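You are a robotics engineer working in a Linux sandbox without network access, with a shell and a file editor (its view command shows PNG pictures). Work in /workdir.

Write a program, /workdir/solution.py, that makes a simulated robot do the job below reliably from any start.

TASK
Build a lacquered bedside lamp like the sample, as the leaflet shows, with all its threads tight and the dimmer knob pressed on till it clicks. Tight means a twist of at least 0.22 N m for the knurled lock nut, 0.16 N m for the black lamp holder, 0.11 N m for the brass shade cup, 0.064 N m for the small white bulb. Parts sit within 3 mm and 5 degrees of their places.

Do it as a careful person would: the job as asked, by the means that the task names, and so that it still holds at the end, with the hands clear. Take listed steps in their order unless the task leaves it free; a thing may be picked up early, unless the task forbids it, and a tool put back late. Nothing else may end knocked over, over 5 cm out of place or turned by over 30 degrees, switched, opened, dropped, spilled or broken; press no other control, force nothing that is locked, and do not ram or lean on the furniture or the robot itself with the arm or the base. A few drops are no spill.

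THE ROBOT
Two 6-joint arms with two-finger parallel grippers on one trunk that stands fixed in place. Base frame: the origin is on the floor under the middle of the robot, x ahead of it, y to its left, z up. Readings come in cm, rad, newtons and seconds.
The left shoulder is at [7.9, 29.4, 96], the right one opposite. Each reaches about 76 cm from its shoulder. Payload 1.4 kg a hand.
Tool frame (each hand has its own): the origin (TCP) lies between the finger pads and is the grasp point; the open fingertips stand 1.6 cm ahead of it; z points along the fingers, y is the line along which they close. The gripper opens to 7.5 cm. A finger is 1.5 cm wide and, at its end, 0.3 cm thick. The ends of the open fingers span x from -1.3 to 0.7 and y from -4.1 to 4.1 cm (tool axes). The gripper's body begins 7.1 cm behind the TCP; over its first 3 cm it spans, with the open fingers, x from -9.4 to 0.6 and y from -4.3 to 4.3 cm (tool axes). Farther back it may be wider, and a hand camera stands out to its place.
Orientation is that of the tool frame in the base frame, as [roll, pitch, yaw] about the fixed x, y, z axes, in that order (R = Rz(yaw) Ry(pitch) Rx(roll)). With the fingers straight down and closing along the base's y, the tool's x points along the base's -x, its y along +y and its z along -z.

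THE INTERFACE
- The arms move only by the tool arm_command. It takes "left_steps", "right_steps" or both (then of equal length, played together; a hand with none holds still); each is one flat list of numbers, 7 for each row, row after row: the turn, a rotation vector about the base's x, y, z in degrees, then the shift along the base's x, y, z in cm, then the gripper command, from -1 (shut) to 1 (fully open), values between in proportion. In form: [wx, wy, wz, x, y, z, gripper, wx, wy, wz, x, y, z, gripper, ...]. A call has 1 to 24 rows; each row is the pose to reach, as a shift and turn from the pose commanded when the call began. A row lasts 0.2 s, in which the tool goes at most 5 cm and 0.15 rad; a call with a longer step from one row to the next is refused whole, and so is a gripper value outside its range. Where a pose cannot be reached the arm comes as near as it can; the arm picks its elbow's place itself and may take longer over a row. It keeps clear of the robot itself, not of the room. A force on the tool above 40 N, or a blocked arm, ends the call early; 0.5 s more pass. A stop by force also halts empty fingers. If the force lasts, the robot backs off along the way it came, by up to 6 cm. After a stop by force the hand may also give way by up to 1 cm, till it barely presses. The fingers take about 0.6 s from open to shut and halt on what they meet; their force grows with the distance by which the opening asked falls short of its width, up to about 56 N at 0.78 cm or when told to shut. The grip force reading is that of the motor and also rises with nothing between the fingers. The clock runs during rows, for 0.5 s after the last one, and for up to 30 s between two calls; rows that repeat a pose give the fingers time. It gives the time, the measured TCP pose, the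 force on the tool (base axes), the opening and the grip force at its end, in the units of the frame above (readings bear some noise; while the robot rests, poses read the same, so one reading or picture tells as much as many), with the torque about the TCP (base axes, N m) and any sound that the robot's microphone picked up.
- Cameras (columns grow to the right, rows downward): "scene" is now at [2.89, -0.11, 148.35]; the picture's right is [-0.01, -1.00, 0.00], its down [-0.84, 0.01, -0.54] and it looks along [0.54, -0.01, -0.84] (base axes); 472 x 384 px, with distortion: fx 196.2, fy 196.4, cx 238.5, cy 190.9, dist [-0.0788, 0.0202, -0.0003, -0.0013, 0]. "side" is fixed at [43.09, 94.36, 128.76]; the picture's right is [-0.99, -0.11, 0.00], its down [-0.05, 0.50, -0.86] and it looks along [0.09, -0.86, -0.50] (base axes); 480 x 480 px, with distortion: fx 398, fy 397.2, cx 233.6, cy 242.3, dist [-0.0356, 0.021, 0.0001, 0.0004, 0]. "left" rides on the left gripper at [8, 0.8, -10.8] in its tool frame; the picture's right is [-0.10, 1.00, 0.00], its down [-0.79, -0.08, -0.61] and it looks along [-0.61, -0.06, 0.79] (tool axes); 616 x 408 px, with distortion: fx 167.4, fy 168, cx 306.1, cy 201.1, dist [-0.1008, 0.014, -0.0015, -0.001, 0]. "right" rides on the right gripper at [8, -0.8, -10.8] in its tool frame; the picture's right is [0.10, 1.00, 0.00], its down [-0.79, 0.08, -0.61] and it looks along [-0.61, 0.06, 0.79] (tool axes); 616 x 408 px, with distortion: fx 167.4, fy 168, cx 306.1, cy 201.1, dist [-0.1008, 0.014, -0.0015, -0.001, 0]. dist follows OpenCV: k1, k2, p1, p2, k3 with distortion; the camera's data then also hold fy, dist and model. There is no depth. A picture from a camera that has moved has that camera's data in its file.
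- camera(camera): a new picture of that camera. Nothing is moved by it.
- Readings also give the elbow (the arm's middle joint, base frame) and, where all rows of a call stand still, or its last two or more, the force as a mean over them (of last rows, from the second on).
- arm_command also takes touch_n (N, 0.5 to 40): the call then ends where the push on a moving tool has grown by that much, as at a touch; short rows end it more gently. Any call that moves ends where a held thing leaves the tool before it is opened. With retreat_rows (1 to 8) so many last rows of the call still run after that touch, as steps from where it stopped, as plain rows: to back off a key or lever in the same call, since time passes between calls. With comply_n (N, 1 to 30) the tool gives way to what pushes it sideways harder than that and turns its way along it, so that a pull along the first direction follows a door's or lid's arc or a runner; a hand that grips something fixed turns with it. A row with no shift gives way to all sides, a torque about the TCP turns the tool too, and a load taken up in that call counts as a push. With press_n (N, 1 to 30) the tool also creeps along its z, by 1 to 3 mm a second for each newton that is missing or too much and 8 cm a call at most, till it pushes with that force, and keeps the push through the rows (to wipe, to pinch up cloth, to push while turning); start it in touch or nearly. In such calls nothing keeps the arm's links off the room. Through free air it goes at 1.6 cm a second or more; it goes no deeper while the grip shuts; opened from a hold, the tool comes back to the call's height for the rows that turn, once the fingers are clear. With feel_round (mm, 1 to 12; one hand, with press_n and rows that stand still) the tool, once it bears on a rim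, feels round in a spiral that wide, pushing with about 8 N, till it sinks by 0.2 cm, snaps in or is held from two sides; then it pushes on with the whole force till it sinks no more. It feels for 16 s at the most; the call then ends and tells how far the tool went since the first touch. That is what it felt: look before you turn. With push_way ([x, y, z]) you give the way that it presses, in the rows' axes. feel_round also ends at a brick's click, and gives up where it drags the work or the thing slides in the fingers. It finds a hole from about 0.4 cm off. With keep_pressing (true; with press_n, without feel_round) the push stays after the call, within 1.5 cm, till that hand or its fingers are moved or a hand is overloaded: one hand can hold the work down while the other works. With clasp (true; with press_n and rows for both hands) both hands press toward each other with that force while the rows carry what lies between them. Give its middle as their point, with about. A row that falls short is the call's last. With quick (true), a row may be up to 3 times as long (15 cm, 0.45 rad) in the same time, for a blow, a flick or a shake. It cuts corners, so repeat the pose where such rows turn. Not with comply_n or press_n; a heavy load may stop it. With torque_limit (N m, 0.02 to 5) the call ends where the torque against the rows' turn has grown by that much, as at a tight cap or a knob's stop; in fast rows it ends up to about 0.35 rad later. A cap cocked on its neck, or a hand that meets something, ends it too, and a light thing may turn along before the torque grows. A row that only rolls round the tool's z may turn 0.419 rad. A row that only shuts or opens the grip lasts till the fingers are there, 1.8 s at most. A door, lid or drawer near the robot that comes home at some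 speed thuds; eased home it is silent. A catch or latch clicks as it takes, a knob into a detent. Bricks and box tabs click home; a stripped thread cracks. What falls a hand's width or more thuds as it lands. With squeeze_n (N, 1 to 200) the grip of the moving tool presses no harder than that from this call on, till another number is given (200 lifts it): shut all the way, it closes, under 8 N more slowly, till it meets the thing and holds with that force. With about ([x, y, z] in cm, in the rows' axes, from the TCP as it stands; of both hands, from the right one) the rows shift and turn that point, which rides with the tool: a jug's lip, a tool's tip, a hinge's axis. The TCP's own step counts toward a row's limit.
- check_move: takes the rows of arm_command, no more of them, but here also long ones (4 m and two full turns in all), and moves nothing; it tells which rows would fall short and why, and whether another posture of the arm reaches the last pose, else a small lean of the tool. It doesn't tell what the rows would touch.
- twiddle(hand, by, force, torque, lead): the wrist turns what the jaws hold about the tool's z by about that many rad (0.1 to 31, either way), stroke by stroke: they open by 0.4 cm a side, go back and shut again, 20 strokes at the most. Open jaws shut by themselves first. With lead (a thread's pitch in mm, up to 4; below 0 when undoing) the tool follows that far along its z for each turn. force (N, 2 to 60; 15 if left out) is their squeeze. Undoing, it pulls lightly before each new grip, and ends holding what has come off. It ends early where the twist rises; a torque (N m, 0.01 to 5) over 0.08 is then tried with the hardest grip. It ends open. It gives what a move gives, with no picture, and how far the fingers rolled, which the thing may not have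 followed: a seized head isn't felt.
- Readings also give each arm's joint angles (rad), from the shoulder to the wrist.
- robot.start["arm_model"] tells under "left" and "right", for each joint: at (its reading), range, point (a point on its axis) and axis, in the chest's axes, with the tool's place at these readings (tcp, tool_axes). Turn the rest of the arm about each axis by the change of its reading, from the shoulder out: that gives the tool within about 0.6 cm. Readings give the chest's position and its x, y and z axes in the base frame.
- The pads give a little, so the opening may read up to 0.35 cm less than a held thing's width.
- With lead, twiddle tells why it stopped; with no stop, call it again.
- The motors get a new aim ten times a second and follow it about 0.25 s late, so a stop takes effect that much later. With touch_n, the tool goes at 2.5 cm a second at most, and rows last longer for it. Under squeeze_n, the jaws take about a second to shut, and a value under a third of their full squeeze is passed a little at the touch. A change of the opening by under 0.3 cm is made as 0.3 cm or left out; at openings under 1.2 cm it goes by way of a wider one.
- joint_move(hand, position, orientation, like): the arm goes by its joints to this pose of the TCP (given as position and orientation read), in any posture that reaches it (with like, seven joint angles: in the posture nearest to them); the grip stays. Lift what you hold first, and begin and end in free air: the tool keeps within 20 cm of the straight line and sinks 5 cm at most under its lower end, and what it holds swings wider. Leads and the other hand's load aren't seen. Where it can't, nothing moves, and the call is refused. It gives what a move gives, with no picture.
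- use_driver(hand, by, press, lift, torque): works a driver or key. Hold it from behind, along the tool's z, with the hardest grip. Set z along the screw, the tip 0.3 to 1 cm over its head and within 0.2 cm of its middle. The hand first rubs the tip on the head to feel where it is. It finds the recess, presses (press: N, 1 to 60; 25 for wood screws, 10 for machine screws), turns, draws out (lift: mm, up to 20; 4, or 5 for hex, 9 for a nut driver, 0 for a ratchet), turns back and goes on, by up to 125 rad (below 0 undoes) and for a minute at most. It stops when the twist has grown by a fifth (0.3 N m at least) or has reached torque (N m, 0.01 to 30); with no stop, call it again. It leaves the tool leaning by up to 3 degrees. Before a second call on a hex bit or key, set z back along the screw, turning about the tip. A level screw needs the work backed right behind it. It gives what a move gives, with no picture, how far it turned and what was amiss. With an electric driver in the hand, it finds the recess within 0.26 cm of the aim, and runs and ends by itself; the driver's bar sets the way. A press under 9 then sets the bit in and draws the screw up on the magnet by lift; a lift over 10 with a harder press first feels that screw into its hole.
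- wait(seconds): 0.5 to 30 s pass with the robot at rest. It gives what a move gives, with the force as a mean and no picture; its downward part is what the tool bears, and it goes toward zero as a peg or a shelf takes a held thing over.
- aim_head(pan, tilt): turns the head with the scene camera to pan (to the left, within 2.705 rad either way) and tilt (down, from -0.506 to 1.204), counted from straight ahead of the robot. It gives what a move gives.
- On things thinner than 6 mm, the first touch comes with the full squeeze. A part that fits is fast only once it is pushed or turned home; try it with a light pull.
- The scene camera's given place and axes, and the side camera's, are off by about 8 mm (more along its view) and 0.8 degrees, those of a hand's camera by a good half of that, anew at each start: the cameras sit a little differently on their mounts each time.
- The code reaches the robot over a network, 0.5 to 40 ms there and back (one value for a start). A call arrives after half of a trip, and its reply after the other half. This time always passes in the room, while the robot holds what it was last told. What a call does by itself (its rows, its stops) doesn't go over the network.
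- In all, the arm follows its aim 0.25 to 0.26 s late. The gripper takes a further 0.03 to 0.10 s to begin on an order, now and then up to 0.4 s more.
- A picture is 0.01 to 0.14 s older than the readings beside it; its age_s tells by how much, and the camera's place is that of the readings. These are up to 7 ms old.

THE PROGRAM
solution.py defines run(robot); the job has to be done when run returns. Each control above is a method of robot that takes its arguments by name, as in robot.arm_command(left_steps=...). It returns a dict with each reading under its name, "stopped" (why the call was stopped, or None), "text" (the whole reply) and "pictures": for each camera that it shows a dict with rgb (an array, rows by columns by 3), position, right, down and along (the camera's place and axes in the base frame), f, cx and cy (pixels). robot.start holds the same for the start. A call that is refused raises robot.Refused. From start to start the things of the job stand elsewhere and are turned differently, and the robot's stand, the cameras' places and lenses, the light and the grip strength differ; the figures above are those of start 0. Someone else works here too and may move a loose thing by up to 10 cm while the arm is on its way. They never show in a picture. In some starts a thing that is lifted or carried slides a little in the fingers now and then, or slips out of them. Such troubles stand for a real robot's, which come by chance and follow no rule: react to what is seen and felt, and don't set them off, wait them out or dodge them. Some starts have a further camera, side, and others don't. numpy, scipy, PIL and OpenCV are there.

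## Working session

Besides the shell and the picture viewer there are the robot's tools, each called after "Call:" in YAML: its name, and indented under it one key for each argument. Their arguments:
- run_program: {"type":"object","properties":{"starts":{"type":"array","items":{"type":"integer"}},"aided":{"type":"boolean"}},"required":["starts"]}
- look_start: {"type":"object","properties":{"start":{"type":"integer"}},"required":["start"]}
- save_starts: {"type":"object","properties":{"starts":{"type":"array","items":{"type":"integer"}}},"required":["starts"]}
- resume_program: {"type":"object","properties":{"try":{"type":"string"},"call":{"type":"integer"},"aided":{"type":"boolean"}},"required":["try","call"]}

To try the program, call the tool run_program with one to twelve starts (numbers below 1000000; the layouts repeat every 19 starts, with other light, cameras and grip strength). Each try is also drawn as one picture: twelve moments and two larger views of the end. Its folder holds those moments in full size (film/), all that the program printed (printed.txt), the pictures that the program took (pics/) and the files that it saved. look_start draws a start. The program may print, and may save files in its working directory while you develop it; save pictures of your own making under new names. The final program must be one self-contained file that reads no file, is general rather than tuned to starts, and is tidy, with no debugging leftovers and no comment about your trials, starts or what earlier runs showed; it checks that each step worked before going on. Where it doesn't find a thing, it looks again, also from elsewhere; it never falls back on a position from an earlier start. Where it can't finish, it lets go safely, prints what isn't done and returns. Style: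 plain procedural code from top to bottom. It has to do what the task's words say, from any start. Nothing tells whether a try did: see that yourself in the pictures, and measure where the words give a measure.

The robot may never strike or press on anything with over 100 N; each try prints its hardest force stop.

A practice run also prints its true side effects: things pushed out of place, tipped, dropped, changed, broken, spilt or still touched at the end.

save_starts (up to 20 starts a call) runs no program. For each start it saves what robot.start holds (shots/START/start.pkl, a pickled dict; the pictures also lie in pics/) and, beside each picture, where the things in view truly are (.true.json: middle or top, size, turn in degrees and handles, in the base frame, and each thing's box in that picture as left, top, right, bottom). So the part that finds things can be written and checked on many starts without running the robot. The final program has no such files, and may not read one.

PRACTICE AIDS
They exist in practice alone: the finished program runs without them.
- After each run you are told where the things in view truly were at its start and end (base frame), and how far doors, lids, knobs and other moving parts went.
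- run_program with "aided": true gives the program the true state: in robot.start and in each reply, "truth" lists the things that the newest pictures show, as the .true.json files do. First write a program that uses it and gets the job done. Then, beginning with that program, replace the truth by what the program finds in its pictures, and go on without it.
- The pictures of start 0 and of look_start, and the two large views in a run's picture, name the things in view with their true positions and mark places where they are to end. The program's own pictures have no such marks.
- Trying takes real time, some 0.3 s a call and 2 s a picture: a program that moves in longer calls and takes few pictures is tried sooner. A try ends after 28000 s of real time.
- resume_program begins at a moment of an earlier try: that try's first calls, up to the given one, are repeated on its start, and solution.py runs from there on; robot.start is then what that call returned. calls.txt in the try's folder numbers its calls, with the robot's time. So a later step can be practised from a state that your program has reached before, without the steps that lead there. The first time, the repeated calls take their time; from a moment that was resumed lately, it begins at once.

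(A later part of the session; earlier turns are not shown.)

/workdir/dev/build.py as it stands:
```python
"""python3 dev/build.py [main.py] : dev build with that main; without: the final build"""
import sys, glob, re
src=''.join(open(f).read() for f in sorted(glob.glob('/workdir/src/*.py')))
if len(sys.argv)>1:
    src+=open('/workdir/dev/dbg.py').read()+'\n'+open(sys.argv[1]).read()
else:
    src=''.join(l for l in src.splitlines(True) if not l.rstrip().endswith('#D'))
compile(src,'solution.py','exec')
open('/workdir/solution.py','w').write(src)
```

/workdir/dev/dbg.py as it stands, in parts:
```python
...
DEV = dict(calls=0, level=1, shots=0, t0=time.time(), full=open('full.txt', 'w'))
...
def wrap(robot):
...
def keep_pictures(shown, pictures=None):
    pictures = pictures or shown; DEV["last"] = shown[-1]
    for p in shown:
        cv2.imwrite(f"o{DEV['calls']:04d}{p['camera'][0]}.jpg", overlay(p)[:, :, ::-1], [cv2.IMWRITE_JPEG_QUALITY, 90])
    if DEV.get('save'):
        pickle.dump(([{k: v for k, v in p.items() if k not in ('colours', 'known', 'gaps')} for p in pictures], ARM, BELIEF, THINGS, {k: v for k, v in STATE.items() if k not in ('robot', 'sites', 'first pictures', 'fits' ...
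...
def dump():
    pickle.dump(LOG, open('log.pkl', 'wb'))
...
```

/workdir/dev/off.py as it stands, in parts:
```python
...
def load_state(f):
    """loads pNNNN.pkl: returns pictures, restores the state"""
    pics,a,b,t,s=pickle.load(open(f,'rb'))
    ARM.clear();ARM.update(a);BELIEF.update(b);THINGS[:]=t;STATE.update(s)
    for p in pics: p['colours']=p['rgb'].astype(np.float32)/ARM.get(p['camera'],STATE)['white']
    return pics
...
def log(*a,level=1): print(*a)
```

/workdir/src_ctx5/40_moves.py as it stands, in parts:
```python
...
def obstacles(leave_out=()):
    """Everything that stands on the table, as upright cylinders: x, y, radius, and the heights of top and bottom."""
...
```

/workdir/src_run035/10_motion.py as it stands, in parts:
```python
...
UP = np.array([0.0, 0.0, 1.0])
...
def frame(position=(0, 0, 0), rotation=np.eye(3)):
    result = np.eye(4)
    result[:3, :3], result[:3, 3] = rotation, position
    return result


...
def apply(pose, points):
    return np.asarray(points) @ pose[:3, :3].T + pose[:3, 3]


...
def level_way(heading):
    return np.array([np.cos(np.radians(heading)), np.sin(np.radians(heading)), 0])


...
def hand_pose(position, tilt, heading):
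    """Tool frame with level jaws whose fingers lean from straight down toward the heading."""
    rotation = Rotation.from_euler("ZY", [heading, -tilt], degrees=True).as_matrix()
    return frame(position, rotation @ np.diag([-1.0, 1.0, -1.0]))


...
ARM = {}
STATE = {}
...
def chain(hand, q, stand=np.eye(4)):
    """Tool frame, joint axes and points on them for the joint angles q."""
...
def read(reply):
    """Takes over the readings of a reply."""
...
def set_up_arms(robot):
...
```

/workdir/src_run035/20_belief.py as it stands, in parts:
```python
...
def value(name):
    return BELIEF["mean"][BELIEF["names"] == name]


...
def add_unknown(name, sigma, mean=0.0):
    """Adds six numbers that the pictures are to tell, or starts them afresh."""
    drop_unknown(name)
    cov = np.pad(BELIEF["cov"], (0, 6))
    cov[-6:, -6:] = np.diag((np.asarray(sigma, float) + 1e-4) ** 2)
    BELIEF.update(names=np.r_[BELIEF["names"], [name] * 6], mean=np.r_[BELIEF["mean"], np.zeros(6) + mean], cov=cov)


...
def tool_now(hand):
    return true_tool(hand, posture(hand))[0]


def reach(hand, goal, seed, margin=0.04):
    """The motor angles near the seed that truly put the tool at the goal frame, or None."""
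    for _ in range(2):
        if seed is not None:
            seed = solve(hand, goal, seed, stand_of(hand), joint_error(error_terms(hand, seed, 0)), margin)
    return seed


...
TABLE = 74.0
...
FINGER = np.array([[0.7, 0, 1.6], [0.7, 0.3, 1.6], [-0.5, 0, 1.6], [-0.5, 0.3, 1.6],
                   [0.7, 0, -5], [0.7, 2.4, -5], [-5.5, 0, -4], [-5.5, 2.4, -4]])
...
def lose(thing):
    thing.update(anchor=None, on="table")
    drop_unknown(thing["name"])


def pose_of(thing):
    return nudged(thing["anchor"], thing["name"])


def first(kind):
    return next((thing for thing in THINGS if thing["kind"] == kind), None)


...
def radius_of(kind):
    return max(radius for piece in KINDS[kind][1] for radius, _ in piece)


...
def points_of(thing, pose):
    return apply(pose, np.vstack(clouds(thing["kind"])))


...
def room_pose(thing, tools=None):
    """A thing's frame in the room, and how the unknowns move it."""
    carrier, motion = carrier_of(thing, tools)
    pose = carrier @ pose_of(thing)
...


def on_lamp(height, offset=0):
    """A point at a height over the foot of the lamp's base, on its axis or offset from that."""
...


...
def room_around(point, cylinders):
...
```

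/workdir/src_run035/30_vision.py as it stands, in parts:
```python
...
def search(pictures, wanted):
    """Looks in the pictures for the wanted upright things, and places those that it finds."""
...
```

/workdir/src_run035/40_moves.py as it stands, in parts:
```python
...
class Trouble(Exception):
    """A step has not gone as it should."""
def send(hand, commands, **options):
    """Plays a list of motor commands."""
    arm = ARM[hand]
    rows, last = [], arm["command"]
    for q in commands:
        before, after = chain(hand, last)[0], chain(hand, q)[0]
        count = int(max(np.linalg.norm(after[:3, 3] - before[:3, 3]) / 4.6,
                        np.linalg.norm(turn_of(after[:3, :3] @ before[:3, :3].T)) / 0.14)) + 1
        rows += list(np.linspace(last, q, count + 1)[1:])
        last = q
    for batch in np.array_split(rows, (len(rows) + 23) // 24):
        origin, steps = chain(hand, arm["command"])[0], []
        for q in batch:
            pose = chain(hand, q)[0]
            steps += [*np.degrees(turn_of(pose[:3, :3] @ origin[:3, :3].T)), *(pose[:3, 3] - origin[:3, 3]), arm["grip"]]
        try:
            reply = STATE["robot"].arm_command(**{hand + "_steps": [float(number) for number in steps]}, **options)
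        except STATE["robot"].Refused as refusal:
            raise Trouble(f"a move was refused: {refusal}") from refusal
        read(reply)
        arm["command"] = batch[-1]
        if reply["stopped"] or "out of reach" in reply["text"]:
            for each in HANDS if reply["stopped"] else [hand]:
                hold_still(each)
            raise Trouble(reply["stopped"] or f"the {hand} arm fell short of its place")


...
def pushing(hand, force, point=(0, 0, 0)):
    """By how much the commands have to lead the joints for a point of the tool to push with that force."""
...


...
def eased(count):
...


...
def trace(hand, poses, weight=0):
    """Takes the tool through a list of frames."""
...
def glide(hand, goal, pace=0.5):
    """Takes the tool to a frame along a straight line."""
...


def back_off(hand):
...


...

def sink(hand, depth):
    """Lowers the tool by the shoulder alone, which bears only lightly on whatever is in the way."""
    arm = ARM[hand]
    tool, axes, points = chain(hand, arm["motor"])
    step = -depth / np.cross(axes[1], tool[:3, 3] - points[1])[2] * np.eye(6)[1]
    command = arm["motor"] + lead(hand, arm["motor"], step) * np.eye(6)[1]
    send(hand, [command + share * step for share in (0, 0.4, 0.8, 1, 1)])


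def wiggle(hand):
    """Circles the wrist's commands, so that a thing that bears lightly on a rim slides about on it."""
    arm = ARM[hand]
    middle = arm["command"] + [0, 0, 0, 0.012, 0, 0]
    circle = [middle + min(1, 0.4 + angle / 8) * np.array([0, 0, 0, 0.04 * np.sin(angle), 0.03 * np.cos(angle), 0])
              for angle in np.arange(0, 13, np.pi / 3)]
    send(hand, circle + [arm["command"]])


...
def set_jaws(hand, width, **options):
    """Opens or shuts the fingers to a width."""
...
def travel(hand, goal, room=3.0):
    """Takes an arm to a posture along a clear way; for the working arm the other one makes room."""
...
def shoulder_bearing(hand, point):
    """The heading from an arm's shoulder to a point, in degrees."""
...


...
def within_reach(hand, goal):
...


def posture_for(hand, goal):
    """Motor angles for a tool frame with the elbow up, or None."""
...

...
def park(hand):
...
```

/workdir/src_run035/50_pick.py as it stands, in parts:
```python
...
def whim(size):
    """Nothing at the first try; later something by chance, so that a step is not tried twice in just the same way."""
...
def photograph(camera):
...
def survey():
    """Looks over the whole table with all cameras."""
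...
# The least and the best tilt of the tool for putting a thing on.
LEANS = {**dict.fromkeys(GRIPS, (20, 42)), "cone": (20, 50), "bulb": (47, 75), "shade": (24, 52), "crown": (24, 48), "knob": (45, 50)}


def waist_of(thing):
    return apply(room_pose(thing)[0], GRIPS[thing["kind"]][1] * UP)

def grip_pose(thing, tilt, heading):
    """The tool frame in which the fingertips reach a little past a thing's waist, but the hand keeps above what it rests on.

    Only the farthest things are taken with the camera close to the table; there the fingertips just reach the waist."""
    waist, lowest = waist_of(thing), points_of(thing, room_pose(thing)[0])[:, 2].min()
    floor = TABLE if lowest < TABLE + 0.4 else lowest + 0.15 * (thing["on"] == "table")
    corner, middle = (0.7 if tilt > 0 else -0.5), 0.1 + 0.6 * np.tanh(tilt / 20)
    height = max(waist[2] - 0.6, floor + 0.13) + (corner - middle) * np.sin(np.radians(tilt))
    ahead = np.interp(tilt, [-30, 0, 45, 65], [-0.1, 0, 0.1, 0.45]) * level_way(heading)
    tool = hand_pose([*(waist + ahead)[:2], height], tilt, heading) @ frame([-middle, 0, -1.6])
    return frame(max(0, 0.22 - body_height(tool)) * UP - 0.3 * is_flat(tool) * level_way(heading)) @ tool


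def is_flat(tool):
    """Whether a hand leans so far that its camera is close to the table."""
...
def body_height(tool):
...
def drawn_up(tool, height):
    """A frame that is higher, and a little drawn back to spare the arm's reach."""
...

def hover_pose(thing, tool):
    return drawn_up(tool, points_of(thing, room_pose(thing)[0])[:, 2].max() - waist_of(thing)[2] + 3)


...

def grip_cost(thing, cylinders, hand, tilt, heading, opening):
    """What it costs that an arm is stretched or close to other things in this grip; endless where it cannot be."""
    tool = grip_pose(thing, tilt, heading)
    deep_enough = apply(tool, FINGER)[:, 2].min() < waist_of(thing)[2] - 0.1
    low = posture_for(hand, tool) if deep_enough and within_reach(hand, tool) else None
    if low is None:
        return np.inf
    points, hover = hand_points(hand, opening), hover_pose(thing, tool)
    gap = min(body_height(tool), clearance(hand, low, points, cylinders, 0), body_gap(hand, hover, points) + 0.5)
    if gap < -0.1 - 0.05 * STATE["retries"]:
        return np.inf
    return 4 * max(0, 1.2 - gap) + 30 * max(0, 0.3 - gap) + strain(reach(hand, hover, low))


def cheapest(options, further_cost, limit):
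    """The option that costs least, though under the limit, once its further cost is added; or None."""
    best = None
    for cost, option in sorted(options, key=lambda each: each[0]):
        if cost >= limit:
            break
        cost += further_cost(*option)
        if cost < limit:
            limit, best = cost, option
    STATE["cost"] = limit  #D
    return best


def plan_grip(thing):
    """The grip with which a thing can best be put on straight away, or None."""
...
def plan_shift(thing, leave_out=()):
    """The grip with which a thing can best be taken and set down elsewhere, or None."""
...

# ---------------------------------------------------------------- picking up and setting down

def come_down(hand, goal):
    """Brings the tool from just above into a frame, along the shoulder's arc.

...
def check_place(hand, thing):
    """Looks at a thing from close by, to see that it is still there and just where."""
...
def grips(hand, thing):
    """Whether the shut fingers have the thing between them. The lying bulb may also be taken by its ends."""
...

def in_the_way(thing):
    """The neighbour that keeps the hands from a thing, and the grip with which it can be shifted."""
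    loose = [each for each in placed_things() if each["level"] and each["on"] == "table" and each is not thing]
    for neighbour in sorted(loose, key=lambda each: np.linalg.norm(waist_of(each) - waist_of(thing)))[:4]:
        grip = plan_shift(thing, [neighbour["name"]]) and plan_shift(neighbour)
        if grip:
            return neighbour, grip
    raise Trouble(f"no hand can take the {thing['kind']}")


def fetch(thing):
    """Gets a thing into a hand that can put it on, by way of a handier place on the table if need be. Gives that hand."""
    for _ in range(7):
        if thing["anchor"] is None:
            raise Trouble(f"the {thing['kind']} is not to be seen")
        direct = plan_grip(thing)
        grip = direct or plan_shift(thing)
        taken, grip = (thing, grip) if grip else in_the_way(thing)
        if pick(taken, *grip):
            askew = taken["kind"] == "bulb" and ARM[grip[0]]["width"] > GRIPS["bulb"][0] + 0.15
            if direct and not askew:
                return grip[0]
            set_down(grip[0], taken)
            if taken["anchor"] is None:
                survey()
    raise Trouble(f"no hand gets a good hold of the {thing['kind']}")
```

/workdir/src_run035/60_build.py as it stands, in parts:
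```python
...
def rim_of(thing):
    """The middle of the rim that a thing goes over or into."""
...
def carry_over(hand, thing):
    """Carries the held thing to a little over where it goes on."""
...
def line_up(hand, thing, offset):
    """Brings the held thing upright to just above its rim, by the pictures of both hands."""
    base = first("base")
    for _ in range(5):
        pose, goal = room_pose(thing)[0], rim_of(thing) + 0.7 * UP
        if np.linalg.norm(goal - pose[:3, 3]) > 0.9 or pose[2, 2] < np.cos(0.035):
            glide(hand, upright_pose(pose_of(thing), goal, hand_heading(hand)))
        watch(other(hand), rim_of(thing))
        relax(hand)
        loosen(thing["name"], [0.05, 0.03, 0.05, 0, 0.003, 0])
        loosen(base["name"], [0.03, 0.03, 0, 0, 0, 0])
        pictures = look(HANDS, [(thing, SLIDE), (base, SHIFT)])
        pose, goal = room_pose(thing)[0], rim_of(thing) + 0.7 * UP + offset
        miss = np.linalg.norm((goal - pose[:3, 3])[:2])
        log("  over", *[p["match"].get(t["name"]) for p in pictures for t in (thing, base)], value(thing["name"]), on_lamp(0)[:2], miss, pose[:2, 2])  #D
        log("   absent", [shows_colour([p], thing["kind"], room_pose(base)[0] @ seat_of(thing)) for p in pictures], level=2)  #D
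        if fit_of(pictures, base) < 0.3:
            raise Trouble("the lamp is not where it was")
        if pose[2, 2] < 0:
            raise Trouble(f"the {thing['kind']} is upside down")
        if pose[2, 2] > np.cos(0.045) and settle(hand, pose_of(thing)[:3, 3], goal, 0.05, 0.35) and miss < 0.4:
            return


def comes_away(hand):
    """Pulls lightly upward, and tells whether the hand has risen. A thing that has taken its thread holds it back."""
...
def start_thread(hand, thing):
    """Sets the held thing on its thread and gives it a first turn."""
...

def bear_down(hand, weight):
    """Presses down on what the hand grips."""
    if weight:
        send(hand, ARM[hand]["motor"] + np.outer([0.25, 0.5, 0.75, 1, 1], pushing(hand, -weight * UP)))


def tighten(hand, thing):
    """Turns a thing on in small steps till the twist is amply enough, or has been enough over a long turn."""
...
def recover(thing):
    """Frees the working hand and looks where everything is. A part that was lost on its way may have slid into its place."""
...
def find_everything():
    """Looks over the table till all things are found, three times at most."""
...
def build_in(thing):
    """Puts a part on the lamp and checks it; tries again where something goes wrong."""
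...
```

```bash
cd /workdir; for s in 190 192 194 201; do echo == $s; awk '/pick bulb/{p=1} /checkpoint bulb/{p=0} p' runs/035_start$s/full.txt | grep -E "pick|gripped| over |sunk|pulled|rest|TROUBLE|MOVED" | sed -E 's/np.float64//g' | cut -c1-170 | head -60; done
```

```text
== 190
709   pick bulb 13 right -14 -18.37 4.45 0.52 [ 41.91 -36.09  75.3 ] [ 0.88 -0.47  0.  ]
719   gripped 2.57 20.8 [2.98 0.   1.79] [-0.97  0.   -0.25]
729   over (0.37, 45) (0.9, 31) (0.33, 38) None [-0.    0.06 -0.09 -0.01  0.03  0.02] [55.07  3.42] 0.26 [0.03 0.02]
734   sunk [ 0.01 -0.    0.25] 29.74 
735   sunk [ 0.01 -0.02  0.25] 29.33 
736   sunk [ 0.01 -0.05  0.27] 32.74 
737   sunk [-0.03 -0.05  0.25] 32.01 
738   sunk [ 0.   -0.13  0.28] 31.9 
739   pulled 1.57
742   over (0.49, 45) (0.82, 31) (0.33, 38) None [ 0.03  0.07 -0.09 -0.01  0.03  0.02] [55.04  3.48] 0.09 [0.02 0.01]
746   sunk [ 0.05 -0.06  0.26] 28.04 
747   sunk [ 0.02 -0.08  0.28] 26.63 
748   sunk [-0.01 -0.09  0.29] 30.69 
749   sunk [-0.04 -0.1   0.29] 29.87 
750   sunk [-0.05 -0.1   0.29] 31.61 
751   pulled 1.59
754   over (0.47, 45) (0.74, 31) (0.28, 38) None [ 0.05  0.07 -0.14 -0.01  0.04  0.02] [55.02  3.51] 0.16 [0.02 0.01]
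757   sunk [-0.04  0.16  0.3 ] 27.27 
758   sunk [0.02 0.13 0.63] 22.3 
759   rest [0.02 0.11 0.03] [0.05 0.03] 23.87 
764   pulled 0.27
== 192
819   pick bulb 13 right 2 13.25 4.45 2.95 [ 39.05 -23.74  75.3 ] [-0.91 -0.41  0.  ]
828   gripped 2.58 22.6 [-3.13  0.    1.27] [ 1.    0.   -0.04]
838   pick bulb 13 right -2 -64.17 4.45 2.81 [ 45.36 -15.56  75.3 ] [ 0.72 -0.69  0.  ]
849   gripped 2.83 23.2 [3.27 0.   1.12] [-1.    0.   -0.04]
859   pick bulb 13 right -6 -0.17 4.45 1.12 [ 44.45 -19.06  75.3 ] [0.96 0.27 0.  ]
869   gripped 2.58 21.6 [3.25 0.   1.33] [-0.99  0.   -0.11]
879   over (0.12, 46) (0.82, 31) (0.35, 38) None [ 0.09 -0.04  0.18  0.    0.02 -0.04] [49.96 -0.56] 0.14 [0.01 0.05]
883   over (0.14, 42) (0.83, 31) (0.46, 39) None [ 0.13 -0.06  0.26  0.01  0.03 -0.04] [49.97 -0.58] 0.05 [0.01 0.01]
885   sunk [-0.07 -0.01  0.81] 16.78 
886   rest [-0.13 -0.03  0.39] [0.03 0.02] 17.78 
891   pulled 1.43
898   over (0.13, 47) (0.79, 31) (0.52, 40) None [-0.05 -0.03  0.03 -0.    0.01  0.  ] [49.97 -0.56] 0.08 [0.02 0.01]
900   sunk [-0.03 -0.03  0.76] 17.5 
901   rest [-0.05 -0.02  0.28] [0.06 0.03] 19.53 
906   pulled 1.32
913   over (0.15, 47) (0.83, 31) (0.39, 38) None [-0.01 -0.01  0.02  0.    0.    0.  ] [49.98 -0.54] 0.18 [0.02 0.01]
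915   sunk [0.02 0.02 0.81] 17.7 
916   rest [0.01 0.01 0.41] [0.05 0.03] 18.38 
921   pulled 1.47
928   over (0.16, 47) (0.82, 31) (0.57, 40) None [-0.03 -0.    0.03 -0.    0.01  0.  ] [49.98 -0.56] 0.04 [0.02 0.01]
930   sunk [-0.02 -0.    0.9 ] 16.95 
931   rest [-0.01  0.02  0.52] [0.06 0.03] 20.09 
936   pulled 1.65
937 TROUBLE bulb 13 1694.0 the bulb does not take its thread
941   pulled 1.58
990   pick bulb 13 right -2 -8.28 4.45 2.69 [ 45.49 -18.48  75.3 ] [0.99 0.14 0.  ]
1000   gripped 2.88 23.2 [3.26 0.   1.13] [-1.    0.   -0.04]
1010   pick bulb 13 right -6 -0.22 4.45 3.32 [ 44.59 -18.96  75.3 ] [0.96 0.27 0.  ]
1017   gripped 2.76 21.5 [3.19 0.   1.39] [-0.99  0.   -0.11]
1026   over (0.53, 45) (0.82, 31) (0.29, 40) None [ 0.24 -0.01  0.08  0.    0.   -0.  ] [49.96 -0.56] 0.08 [0.01 0.01]
1028   sunk [-0.01  0.03  0.08] 34.66 
1029   sunk [-0.16 -0.09  0.06] 27.31 
1029   sunk [-0.16 -0.09  0.06] 27.31 
1030   sunk [-0.18 -0.08  0.07] 26.45 
1030   sunk [-0.18 -0.08  0.07] 26.45 
1031   pulled 1.54
1034   over (0.38, 46) (0.76, 31) (0.24, 41) None [ 0.22 -0.05 -0.01  0.    0.02 -0.  ] [49.98 -0.57] 0.16 [0.01 0.01]
1037   sunk [-0.1  -0.11 -0.01] 28.69 
1038   sunk [-0.11 -0.13  0.01] 27.72 
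1038   sunk [-0.11 -0.13  0.01] 27.72 
1039   sunk [-0.14 -0.16  0.05] 25.49 
1039   sunk [-0.14 -0.16  0.05] 25.49 
1040   pulled 1.57
1045   over (0.39, 47) (0.78, 32) (0.2, 40) None [ 0.24 -0.05 -0.05  0.    0.04 -0.01] [50.04 -0.49] 0.22 [0.02 0.02]
1051   sunk [-0.08  0.13 -0.02] 31.53 
1052   sunk [-0.09  0.11  0.  ] 30.27 
1052   sunk [-0.09  0.11  0.  ] 30.27 
1053   sunk [-0.13  0.09 -0.01] 28.69 
1053   sunk [-0.13  0.09 -0.01] 28.69 
1054   pulled 1.58
1058   over (0.41, 38) (0.88, 32) (0.19, 34) None [ 0.29 -0.06 -0.06  0.    0.04 -0.01] [49.98 -0.49] 0.25 [0.01 0.01]
1063   sunk [-0.08 -0.17  0.18] 28.75 
1064   sunk [-0.15 -0.19  0.14] 26.41 
1065   sunk [-0.19 -0.25  0.15] 29.46 
1066   sunk [-0.28 -0.26  0.14] 26.34 
1067   sunk [-0.41 -0.32  0.12] 26.59 
1068   pulled 1.7
1072   over (0.36, 47) (0.9, 32) (0.41, 40) None [ 0.34 -0.17 -0.17  0.01  0.05 -0.05] [49.97 -0.53] 0.1 [-0.    0.04]
1074   sunk [0.06 0.01 0.16] 25.28 
1075   sunk [-0.01  0.05  0.2 ] 22.4 
== 194
817   pick bulb 13 right -14 -92.0 4.45 2.3 [ 50.71 -42.81  75.3 ] [-0.31 -0.95  0.  ]
826   gripped 2.57 24.5 [3.07 0.   1.89] [-0.97  0.   -0.24]
836   over (0.6, 45) (0.88, 32) (0.39, 41) None [ 0.1   0.01  0.04  0.    0.05 -0.01] [54.91 -1.23] 0.41 [ 0. -0.]
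840   over (0.52, 45) (0.89, 32) (0.39, 41) None [ 0.15 -0.01  0.03  0.    0.05 -0.01] [54.9  -1.23] 0.05 [-0.01 -0.01]
841   sunk [-0.05  0.06  0.27] 28.76 
842   sunk [-0.03 -0.03  0.25] 28.19 
843   sunk [-0.03 -0.06  0.26] 32.68 
844   sunk [-0.08 -0.07  0.26] 31.12 
845   sunk [-0.12 -0.12  0.24] 31.81 
846   pulled 1.71
849   over (0.63, 46) (0.88, 32) (0.43, 41) None [ 0.19  0.    0.05  0.    0.05 -0.01] [54.9  -1.17] 0.19 [-0.02 -0.02]
852   sunk [-0.02 -0.07  0.23] 27.71 
853   sunk [-0.08 -0.03  0.28] 25.73 
854   sunk [-0.1  -0.05  0.3 ] 32.22 
855   sunk [-0.14 -0.11  0.31] 29.57 
856   sunk [-0.18 -0.13  0.31] 32.18 
857   pulled 1.63
860   over (0.56, 45) (0.84, 32) (0.41, 41) None [ 0.18  0.    0.04  0.    0.05 -0.01] [54.95 -1.18] 0.21 [-0.02 -0.02]
862   sunk [-0.03  0.11  0.65] 21.89 
863   rest [-0.05  0.1   0.07] [0.02 0.01] 24.07 
868   pulled 0.23
== 201
751   pick bulb 13 right -6 -19.71 4.45 1.65 [31.61 -8.73 75.3 ] [0.94 0.34 0.  ]
762   gripped 2.58 24.1 [3.37 0.   1.49] [-1.   0.  -0.1]
772   over (0.54, 44) (0.85, 31) (0.28, 39) None [ 0.03  0.   -0.07  0.    0.03 -0.  ] [49.19  5.51] 0.23 [0.02 0.02]
777   sunk [ 0.01 -0.04  0.25] 29.2 
778   sunk [-0.01 -0.06  0.26] 28.17 
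779   sunk [-0.02 -0.09  0.24] 32.18 
780   sunk [-0.11 -0.1   0.23] 29.29 
781   sunk [-0.12 -0.14  0.21] 32.02 
782   pulled 1.71
785   over (0.53, 46) (0.8, 31) (0.29, 40) None [ 0.08  0.01 -0.18  0.    0.05 -0.01] [49.24  5.49] 0.02 [0.01 0.01]
788   sunk [ 0.09 -0.1   0.25] 30.27 
789   sunk [ 0.08 -0.13  0.24] 29.2 
790   sunk [ 0.04 -0.14  0.23] 32.59 
791   sunk [ 0.01 -0.17  0.2 ] 31.31 
792   sunk [-0.04 -0.16  0.2 ] 32.66 
793   pulled 1.72
796   over (0.48, 47) (0.83, 31) (0.3, 40) None [ 0.1   0.02 -0.14  0.    0.05 -0.01] [49.22  5.5 ] 0.29 [0.   0.01]
798   sunk [-0.07  0.08  0.29] 28.13 
799   sunk [-0.03  0.01  0.33] 27.16 
800   rest [-0.02 -0.02 -0.27] [0.04 0.04] 31.04 
801   rest [-0.03 -0.02 -0.27] [0.04 0.04] 31.11 
802   rest [-0.05 -0.02 -0.27] [0.04 0.04] 30.42 
807   pulled 1.66
815   over (0.46, 46) (0.84, 31) (0.29, 39) None [ 0.05  0.   -0.14  0.    0.03 -0.  ] [49.23  5.52] 0.22 [0.02 0.02]
818   sunk [-0.01 -0.04  0.26] 30.28 
819   sunk [-0.04 -0.07  0.26] 27.98 
820   sunk [-0.05 -0.12  0.26] 32.34 
821   sunk [-0.1  -0.15  0.23] 30.67 
822   sunk [-0.15 -0.17  0.23] 32.06 
823   pulled 1.55
826   over (0.38, 47) (0.85, 31) (0.37, 39) None [ 0.06 -0.01 -0.13  0.    0.03  0.  ] [49.26  5.51] 0.2 [-0. -0.]
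833   sunk [ 0.04 -0.05  0.37] 28.72 
834   rest [ 0.03 -0.05 -0.23] [0.03 0.02] 30.92 
835   rest [ 0.03 -0.05 -0.24] [0.03 0.02] 31.38 
836   rest [-0.01 -0.02 -0.24] [0.03 0.02] 30.5 
841   pulled 1.75
849   over (0.51, 46) (0.81, 31) (0.34, 33) None [ 0.02  0.01  0.01 -0.   -0.    0.  ] [49.26  5.5 ] 0.08 [ 0.01 -0.  ]
851   sunk [-0.04 -0.06  0.33] 27.95 
852   sunk [-0.07 -0.04  0.35] 27.12 
853   sunk [-0.09 -0.08  0.35] 31.87 
854   rest [-0.08 -0.13 -0.27] [ 0.01 -0.  ] 30.41 
855   rest [-0.11 -0.13 -0.27] [ 0.01 -0.  ] 30.93 
856   rest [-0.11 -0.15 -0.28] [ 0. -0.] 31.43 
861   pulled 1.71
868   over (0.52, 47) (0.84, 31) (0.33, 39) None [-0.03 -0.03 -0.09  0.    0.03 -0.  ] [49.28  5.52] 0.24 [0.03 0.02]
870   sunk [-0.    0.03  0.64] 22.83 
871   rest [ 0.03 -0.03  0.04] [0.05 0.04] 25.34 
876   pulled 0.2
```

```bash
cd /workdir; cat > dev/t_bulb5.py <<'E'
import sys,re,glob,numpy as np
import matplotlib; matplotlib.use('Agg')
E
python3 -c "import matplotlib" 2>&1; cat > dev/t_bulb5.py <<'E'
import sys,re,glob,numpy as np
np.set_printoptions(precision=2,suppress=True,linewidth=250)
for r in sorted(sum([glob.glob(f'/workdir/runs/{p}_start*') for p in sys.argv[1:]],[])):
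    on=False;att=[];hand=None
    for l in open(r+'/full.txt'):
        m=re.search(r'pick (.*?) \d+ (left|right)',l)
        if m: on=m[1]=='bulb';hand=m[2]; 
        if not on: continue
        if 'gripped' in l: att.append('| w'+l.split()[2])
        if ' over ' in l:
            lamp=np.array(re.findall(r'\[([^\]]*)\]',l)[1].split(),float)
            w=lamp-[6,30 if hand=='left' else -30];w/=np.linalg.norm(w);new=True
        m=re.search(r'  sunk \[(.*?)\]',l)
        if m:
            e=np.array(m[1].split(),float);v=[-e[:2]@w,-(e[1]*w[0]-e[0]*w[1]),e[2]]
            if new: att.append([v]);new=False
            else: att[-1].append(v)
        m=re.search(r'  pulled (\S+)',l)
        if m and float(m[1])<0.65: att.append('HELD')
    print(r[-12:],hand,' '.join(a if isinstance(a,str) else '(%.2f %.2f %.2f>%.2f)'%(*a[0],a[-1][2]) for a in att))
E
python3 dev/t_bulb5.py 031 035
```

```text
Traceback (most recent call last):
  File "<string>", line 1, in <module>
    import matplotlib
ModuleNotFoundError: No module named 'matplotlib'
031_start100 right | w2.56 (0.14 -0.04 0.16>0.13) (0.01 0.13 0.17>0.18) (-0.04 -0.08 0.61>0.61) HELD
031_start102 right | w2.69 | w2.56 (0.05 -0.02 0.27>0.22) (0.04 0.12 0.28>0.29) (0.01 -0.17 0.29>0.62) HELD
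031_start104 left | w2.54 | w2.57 (0.08 0.03 0.28>0.32) (0.02 0.06 0.62>0.62) HELD
031_start105 right | w2.5 | w2.57 (0.00 -0.01 0.32>0.27) (0.10 0.04 0.23>0.22) (0.06 -0.16 0.35>0.35) HELD
031_start108 right | w2.58 (0.07 -0.02 0.22>0.26) (-0.01 0.10 0.22>0.25) (0.02 -0.17 0.17>0.19) (0.20 0.07 0.10>0.11) (-0.09 0.09 0.29>0.29) HELD
031_start109 left | w2.56 (0.10 0.02 0.22>0.16) (0.19 0.14 0.19>0.65) HELD
031_start110 left | w2.62 | w2.55 (0.02 -0.04 0.25>0.25) (-0.04 0.10 0.56>0.56) HELD HELD
031_start111 right | w2.59 (0.05 -0.02 0.27>0.26) (-0.01 0.13 0.22>0.22) (-0.02 -0.06 0.26>0.24) (0.32 0.07 0.13>0.10) (-0.09 0.09 0.25>0.31) (-0.00 0.01 0.28>0.27) (0.06 0.08 0.24>0.24) (0.01 -0.16 0.26>0.25) (0.14 -0.00 0.18>0.12) (-0.08 0.04 0.22>0.53) HELD
031_start112 right | w2.55 (0.13 0.01 0.15>0.11) (0.06 0.12 0.51>0.51) HELD
031_start113 right | w2.54 | w2.59 (0.04 0.03 0.29>0.27) (0.03 0.08 0.62>0.62) HELD
/031_start95 left | w2.57 (0.03 0.04 0.16>0.18) (-0.05 0.06 0.52>0.52) HELD
/031_start98 left | w2.52 | w2.56 (0.02 -0.01 0.19>0.13) (0.10 0.07 0.28>0.56) HELD
035_start190 left | w2.57 (-0.01 0.01 0.25>0.28) (-0.01 0.08 0.26>0.29) (-0.06 -0.15 0.30>0.63) HELD
035_start191 right | w2.55 | w2.58 (-0.02 0.02 0.59>0.59) HELD
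035_start192 right | w2.58 | w2.83 | w2.58 (0.06 -0.03 0.81>0.81) (0.04 0.01 0.76>0.76) (-0.03 -0.01 0.81>0.81) (0.02 -0.01 0.90>0.90) | w2.88 | w2.76 (-0.01 -0.03 0.08>0.07) (0.14 0.04 -0.01>0.05) (-0.01 -0.15 -0.02>-0.01) (0.16 0.10 0.18>0.12) (-0.06 0.03 0.16>0.32) (0.06 0.02 0.49>0.49) HELD
035_start193 left | w2.52 | w2.59 (0.08 0.01 0.29>0.26) (0.00 0.11 0.31>0.59) (0.11 -0.00 0.30>0.28) (0.05 0.04 0.46>0.46) (0.04 -0.00 0.63>0.63) HELD
035_start194 right | w2.57 (0.01 -0.08 0.27>0.24) (0.05 0.05 0.23>0.31) (-0.03 -0.11 0.65>0.65) HELD
035_start196 left | w2.6 | w2.57 (-0.01 0.01 0.19>0.24) (0.15 0.16 0.11>0.09) (-0.09 -0.11 0.61>0.61) HELD
035_start198 right | w2.89 | w2.57 (0.04 -0.02 0.30>0.28) (0.06 0.04 0.26>0.28) (0.02 -0.08 0.59>0.59) HELD
035_start201 left | w2.58 (0.02 0.04 0.25>0.21) (-0.01 0.13 0.25>0.20) (0.00 -0.11 0.29>0.33) (0.03 0.02 0.26>0.23) (0.00 0.06 0.37>0.37) (0.07 0.02 0.33>0.35) (-0.02 -0.02 0.64>0.64) HELD
035_start202 right | w2.56 | w2.56 | w2.56 (0.00 -0.00 0.38>0.38) (-0.03 -0.03 0.38>0.38) (0.04 0.06 0.30>0.27) (0.04 0.14 0.12>0.13) (-0.03 -0.12 0.21>0.20) (0.25 0.01 0.10>0.09) (-0.05 0.10 0.09>0.14) (0.10 -0.16 0.11>0.07) (0.15 0.24 0.03>0.03) (-0.20 -0.11 0.41>0.41) HELD
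035_start203 left | w2.58 | w2.55 | w2.58 (0.06 0.01 0.14>0.12) (0.04 0.04 0.10>0.13) (-0.03 -0.10 0.20>0.16) (0.17 0.15 0.10>0.09) (-0.10 0.13 0.10>0.15) (0.10 -0.10 0.15>0.09) (0.12 0.22 0.06>0.07) (-0.08 -0.11 0.06>0.48) HELD
035_start205 right | w2.57 | w2.57 (0.01 -0.07 0.64>0.64) HELD HELD
035_start208 right | w2.58 | w2.58 (0.07 -0.01 0.24>0.25) (-0.01 0.10 0.62>0.62) HELD
```

```bash
cd /workdir; python3 - <<'E'
import re
def sub(f,a,b):
    s=open(f).read(); assert s.count(a)==1,(f,a,s.count(a)); open(f,'w').write(s.replace(a,b))
M,P,B='src/40_moves.py','src/50_pick.py','src/60_build.py'
sub(M,'''def sink(hand, depth):
    """Lowers the tool by the shoulder alone, which bears only lightly on whatever is in the way."""
''','''def arc_up(hand, point):
    """The way of a point that the shoulder alone lifts by 1 cm."""
    _, axes, points = chain(hand, ARM[hand]["motor"])
    way = np.cross(axes[1], point - points[1])
    return way / way[2]


def sink(hand, depth):
    """Lowers the tool by the shoulder alone, which bears only lightly on whatever is in the way."""
''')
sub(M,'''def wiggle(hand):''','''def bear_down(hand, weight):
    """Presses the tool down on what it grips or touches."""
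    if weight:
        send(hand, ARM[hand]["motor"] + np.outer([0.25, 0.5, 0.75, 1, 1], pushing(hand, -weight * UP)))


def wiggle(hand):''')
sub(B,'''def bear_down(hand, weight):
    """Presses down on what the hand grips."""
    if weight:
        send(hand, ARM[hand]["motor"] + np.outer([0.25, 0.5, 0.75, 1, 1], pushing(hand, -weight * UP)))


''','')
sub(P,'''    arm = ARM[hand]
    tool, axes, points = chain(hand, arm["motor"])
    arc = np.cross(axes[1], tool[:3, 3] - points[1])
    above = frame(0.7 * arc / arc[2]) @ goal
    for _ in range(4 * is_flat(goal)):
        target = reach(hand, above, arm["motor"])
        if target is not None:
''','''    arm, above = ARM[hand], frame(0.7 * arc_up(hand, goal[:3, 3])) @ goal
    for _ in range(4 * is_flat(goal)):
        target = reach(hand, above, arm["motor"])
        if target is not None and np.linalg.norm((above - tool_now(hand))[:3, 3]) > 0.17:
''')
sub(P,'''def hover_pose(thing, tool):
    return drawn_up(tool, points_of(thing, room_pose(thing)[0])[:, 2].max() - waist_of(thing)[2] + 3)
''','''def hover_pose(thing, tool):
    return drawn_up(tool, top_of(thing) - waist_of(thing)[2] + 3)
''')
sub(P,'''def grip_pose(thing, tilt, heading):''','''def top_of(thing):
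    return points_of(thing, room_pose(thing)[0])[:, 2].max()


def grip_pose(thing, tilt, heading):''')
sub(P,'''def grip_cost(thing, cylinders, hand, tilt, heading, opening):
    """What it costs that an arm is stretched or close to other things in this grip; endless where it cannot be."""
    tool = grip_pose(thing, tilt, heading)
    deep_enough = apply(tool, FINGER)[:, 2].min() < waist_of(thing)[2] - 0.1
    low = posture_for(hand, tool) if deep_enough and within_reach(hand, tool) else None
''','''def access_cost(thing, cylinders, hand, tool, opening):
    """What it costs that an arm is stretched or close to other things with its tool at a thing; endless where it cannot be."""
    low = posture_for(hand, tool) if within_reach(hand, tool) else None
''')
sub(P,'''def cheapest(options, further_cost, limit):''','''def grip_cost(thing, cylinders, hand, tilt, heading, opening):
    tool = grip_pose(thing, tilt, heading)
    deep_enough = apply(tool, FINGER)[:, 2].min() < waist_of(thing)[2] - 0.1
    return access_cost(thing, cylinders, hand, tool, opening) if deep_enough else np.inf


def cheapest(options, further_cost, limit):''')
sub(P,'''

# ---------------------------------------------------------------- picking up and setting down
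''','''

def raking_pose(thing, tilt, heading):
    """The tool frame in which the shut fingertips are just over the middle of a thing's top."""
    return hand_pose([*waist_of(thing)[:2], top_of(thing) + 0.25], tilt, heading) @ frame([-0.7, 0, -1.6])


def plan_rake(thing):
    """The hand, tilt and heading with which a low thing can best be drawn back over the table, or None."""
    cylinders = obstacles([thing["name"]])
    if thing["on"] != "table" or top_of(thing) > TABLE + 2.2:
        return None

    def further_cost(hand, tilt, heading):
        tool, stroke = raking_pose(thing, tilt, heading), -RAKE_STROKE * level_way(heading)
        if min(room_around(waist_of(thing) + share * stroke, cylinders) for share in (0.4, 0.7, 1)) < radius_of(thing["kind"]):
            return np.inf
        return sum(access_cost(thing, cylinders, hand, pose, 0) for pose in (tool, frame(stroke) @ tool))

    return cheapest([(abs(swing) / 40 + abs(tilt - 45) / 50 + whim(0.4), (hand, tilt, shoulder_bearing(hand, waist_of(thing)) + swing))
                     for hand in HANDS for swing in range(-60, 61, 12) for tilt in range(20, 64, 2)], further_cost, 20)


# ---------------------------------------------------------------- picking up and setting down
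''')
sub(P,'''"crown": (24, 48), "knob": (45, 50)}
''','''"crown": (24, 48), "knob": (45, 50)}
# How far a thing that no hand can well take is drawn back with the fingertips, and how hard they press on it.
RAKE_STROKE, RAKE_WEIGHT = 4, 4
''')
sub(P,'''def in_the_way(thing):''','''def rake(thing, hand, tilt, heading):
    """Draws a thing back over the table under the shut fingertips, and looks where it has got to."""
    STATE["busy"], ARM[hand]["grip"] = hand, -1.0
    log("  rake", thing["name"], hand, tilt, heading - shoulder_bearing(hand, waist_of(thing)), STATE["cost"], waist_of(thing), level=0)  #D
    travel(hand, posture_for(hand, hover_pose(thing, raking_pose(thing, tilt, heading))))
    check_place(hand, thing)
    tool = raking_pose(thing, tilt, heading)
    glide(hand, drawn_up(tool, 0.7))
    come_down(hand, tool)
    bear_down(hand, RAKE_WEIGHT)
    log("  bears", (tool_now(hand) - tool)[:3, 3], body_height(tool_now(hand)), STATE["reply"][hand + "_force"])  #D
    lose(thing)
    trace(hand, [frame(-share * RAKE_STROKE * level_way(heading)) @ tool for share in eased(14)], RAKE_WEIGHT)
    log("  raked", (tool_now(hand) - tool)[:3, 3], body_height(tool_now(hand)), STATE["reply"][hand + "_force"])  #D
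    keep_pictures([photograph(hand)])  #D
    glide(hand, drawn_up(tool_now(hand), 4))
    survey()


def in_the_way(thing):''')
sub(P,'''    for _ in range(7):
        if thing["anchor"] is None:
            raise Trouble(f"the {thing['kind']} is not to be seen")
        direct = plan_grip(thing)
        grip = direct or plan_shift(thing)
''','''    for attempt in range(7):
        if thing["anchor"] is None:
            raise Trouble(f"the {thing['kind']} is not to be seen")
        direct = plan_grip(thing)
        grip = direct or plan_shift(thing)
        if attempt == 0 and (not grip or is_flat(grip_pose(thing, *grip[1:3]))) and (stroke := plan_rake(thing)):
            rake(thing, *stroke)
            continue
''')
sub(B,'''    """Brings the held thing upright to just above its rim, by the pictures of both hands."""
    base = first("base")
    for _ in range(5):
        pose, goal = room_pose(thing)[0], rim_of(thing) + 0.7 * UP
''','''    """Brings the held thing upright to where the shoulder can lower it into its rim, by the pictures of both hands."""
    base, above = first("base"), 0.7 * arc_up(hand, rim_of(thing))
    for _ in range(5):
        pose, goal = room_pose(thing)[0], rim_of(thing) + above
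''')
sub(B,'''rim_of(thing) + 0.7 * UP + offset''','''rim_of(thing) + above + offset''')
E
cat > /tmp/a.py <<'E'
exec(open('/workdir/dev/off.py').read())
import time
pics=load_state('/workdir/runs/035_start205/p1116.pkl')
k=first('knob')
for d in (0,0.5,1,1.3,1.6,2,2.5):
    k['anchor']=frame(np.array([69.98,3.27,74])+d*level_way(27));add_unknown(k['name'],[0.1]*6)
    t=time.time();g=plan_grip(k) or plan_shift(k);c=STATE['cost'];r=plan_rake(k)
    print(d,g,c,r,STATE['cost'],time.time()-t, r and (posture_for(r[0],raking_pose(k,*r[1:])),body_height(raking_pose(k,*r[1:]))))
E
python3 /tmp/a.py; cat dev/m10.py
```

```text
def nutstate():
    STATE['robot'].camera(camera='scene')
    g=lambda w:[(t['centre'],t['yaw']) for t in true(w)]
    return dict(nut=g('nut'),neck=g('neck'),cone=g('cone'),heard=STATE['heard'][-60:])
def run(robot):
    robot = wrap(robot); DEV['save'] = False; DEV['level'] = 0; DEV['probe'] = True
    set_up_arms(robot)
    try:
        find_everything()
        for thing in THINGS[:11]:
            if thing['kind'] == 'nut': log('BEFORE', nutstate(), level=0)
            build_in(thing); checkpoint(thing['name'])
        log('AFTER', nutstate(), level=0)
    except Trouble as t: print(t)
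    finally:
        log('end', STATE['reply']['t'], 'real', round(time.time() - DEV['t0']), level=0); dump()Traceback (most recent call last):
  File "/tmp/a.py", line 7, in <module>
    t=time.time();g=plan_grip(k) or plan_shift(k);c=STATE['cost'];r=plan_rake(k)
                    ~~~~~~~~~^^^
  File "/workdir/src/50_pick.py", line 236, in plan_grip
    return cheapest([(cost + abs(lean - best) / 10, grip) for cost, lean, grip in grip_options(thing) if least < lean < 96],
                    further_cost, 5)
  File "/workdir/src/50_pick.py", line 216, in cheapest
    cost += further_cost(*option)
            ~~~~~~~~~~~~^^^^^^^^^
  File "/workdir/src/50_pick.py", line 230, in further_cost
    tool = approach_pose(hand, thing, held_frame(thing, grip_pose(thing, tilt, heading)))
  File "/workdir/src/50_pick.py", line 155, in approach_pose
    inward = heading_of(on_lamp(0) - pin_top())
                                     ~~~~~~~^^
  File "/workdir/src/50_pick.py", line 161, in pin_top
    return apply(room_pose(first("pin"))[0], height_of("pin") * UP)
                 ~~~~~~~~~^^^^^^^^^^^^^^
  File "/workdir/src/20_belief.py", line 222, in room_pose
    carrier, motion = carrier_of(thing, tools)
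                      ~~~~~~~~~~^^^^^^^^^^^^^^
  File "/workdir/src/20_belief.py", line 215, in carrier_of
    if thing["on"] in HANDS:
       ~~~~~^^^^^^
TypeError: 'NoneType' object is not subscriptable
```

```bash
cd /workdir; sed -i 's/p1116/p1119/' /tmp/a.py; python3 /tmp/a.py
```

```text
0 ('right', 56, np.float64(27.463999499304162), np.float64(3.7)) 7.396310127766237 ('right', 56, np.float64(27.463999499304162)) 1.1872169707256972 6.084565162658691 (array([ 0.475,  1.514,  0.43 ,  0.217,  1.553, -0.002]), np.float64(1.300893352787341))
0.5 ('right', 58, np.float64(27.460804719007513), np.float64(3.7)) 10.484821945284418 ('right', 58, np.float64(27.460804719007513)) 4.8810412342530825 5.887583494186401 (array([ 0.475,  1.508,  0.468,  0.149,  1.553, -0.002]), np.float64(0.7230466257401389))
1 None 40 ('right', 60, np.float64(27.457653631044106)) 18.658377882850427 4.902122974395752 (array([ 0.475,  1.51 ,  0.491,  0.089,  1.553, -0.002]), np.float64(0.14596374480471752))
1.3 None 40 ('right', 60, np.float64(27.455783579250323)) 18.944515295706314 4.895209074020386 (array([ 0.475,  1.563,  0.381,  0.146,  1.553, -0.002]), np.float64(0.14596374480471752))
1.6 None 40 None 20 4.811512470245361 None
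2 None 40 None 20 4.463317632675171 None
2.5 None 40 None 20 3.835339307785034 None
```

```bash
cd /workdir; cat > dev/m11.py <<'E'
def foot(hand, thing):
    e = room_pose(thing)[0][:3, 3] - rim_of(thing); w = level_way(shoulder_bearing(hand, on_lamp(0)))
    return np.array([e @ w, e @ np.cross(UP, w), -e[2]])
def bulb_stats(thing):
    hand = fetch(thing); arm = ARM[hand]
    carry_over(hand, thing)
    rng = np.random.default_rng(int(STATE['reply']['t']))
    for k in range(12):
        line_up(hand, thing, np.r_[rng.normal(size=2) * 0.05, 0])
        sink(hand, (room_pose(thing)[0][:3, 3] - rim_of(thing))[2] + 0.85)
        seq = [foot(hand, thing)]; base = arm['command']; v = k % 3
        if seq[0][2] < 0.5:
            if v == 0:
                for lead_ in (0.025, 0.035, 0.045, 0.055, -0.025, -0.035, -0.045, -0.055, 0):
                    send(hand, [base + [0, 0, 0, 0, lead_, 0]] * 2); seq.append(foot(hand, thing))
                    if seq[-1][2] > 0.52: break
            elif v == 1:
                for _ in range(2):
                    send(hand, [base + min(1, 0.5 + a / 12) * np.array([0, 0, 0, 0.04 * np.sin(a), 0.05 * np.cos(a), 0]) for a in np.arange(0, 19, np.pi / 3)] + [base])
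                    seq.append(foot(hand, thing))
                    if seq[-1][2] > 0.52: break
            else:
                for _ in range(2):
                    send(hand, [base + min(1, 0.5 + a / 12) * np.array([0, 0, 0.03 * np.sin(a / 2), -0.04 * np.sin(a / 2), 0.04 * np.cos(a), 0]) for a in np.arange(0, 25, np.pi / 3)] + [base])
                    seq.append(foot(hand, thing))
                    if seq[-1][2] > 0.52: break
        log('STAT', v, ' '.join(str(s) for s in seq), value(thing['name']), level=1)
        if not comes_away(hand):
            log('STUCK', level=0); break
    start_thread(hand, thing)
    for _ in range(3):
        if thing['on'] == hand: start_thread(hand, thing)
    if thing['on'] != hand:
        set_jaws(hand, 4.6); back_off(hand)
def run(robot):
    robot = wrap(robot); DEV['save'] = False; DEV['level'] = 0; DEV['probe'] = False
    set_up_arms(robot)
    try:
        find_everything()
        knob = first('knob')
        far = pose_of(knob)[0, 3] > 68
        if not far:
            rng = np.random.default_rng(int(abs(pose_of(knob)[0, 3]) * 100))
            for kind in rng.choice(['spacer', 'nut', 'disc', 'cone', 'red bead', 'neck', 'cup', 'knob'], 2, replace=False):
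                t = first(kind); stroke = plan_rake(t)
                try:
                    if stroke: rake(t, *stroke)
                except Trouble as trouble:
                    print('rake trouble', trouble); recover(t)
        for kind in ('holder', 'cup'): build_in(first(kind))
        try: bulb_stats(first('bulb'))
        except Trouble as trouble:
            print('bulb trouble', trouble); recover(first('bulb'))
        for kind in ('shade', 'crown', 'knob'): build_in(first(kind))
        for hand in HANDS: park(hand)
    except Trouble as t: print(t)
    finally:
        log('end', STATE['reply']['t'], 'real', round(time.time() - DEV['t0']), level=0); dump()
E
python3 dev/build.py dev/m11.py
```

```text
(no output)
```

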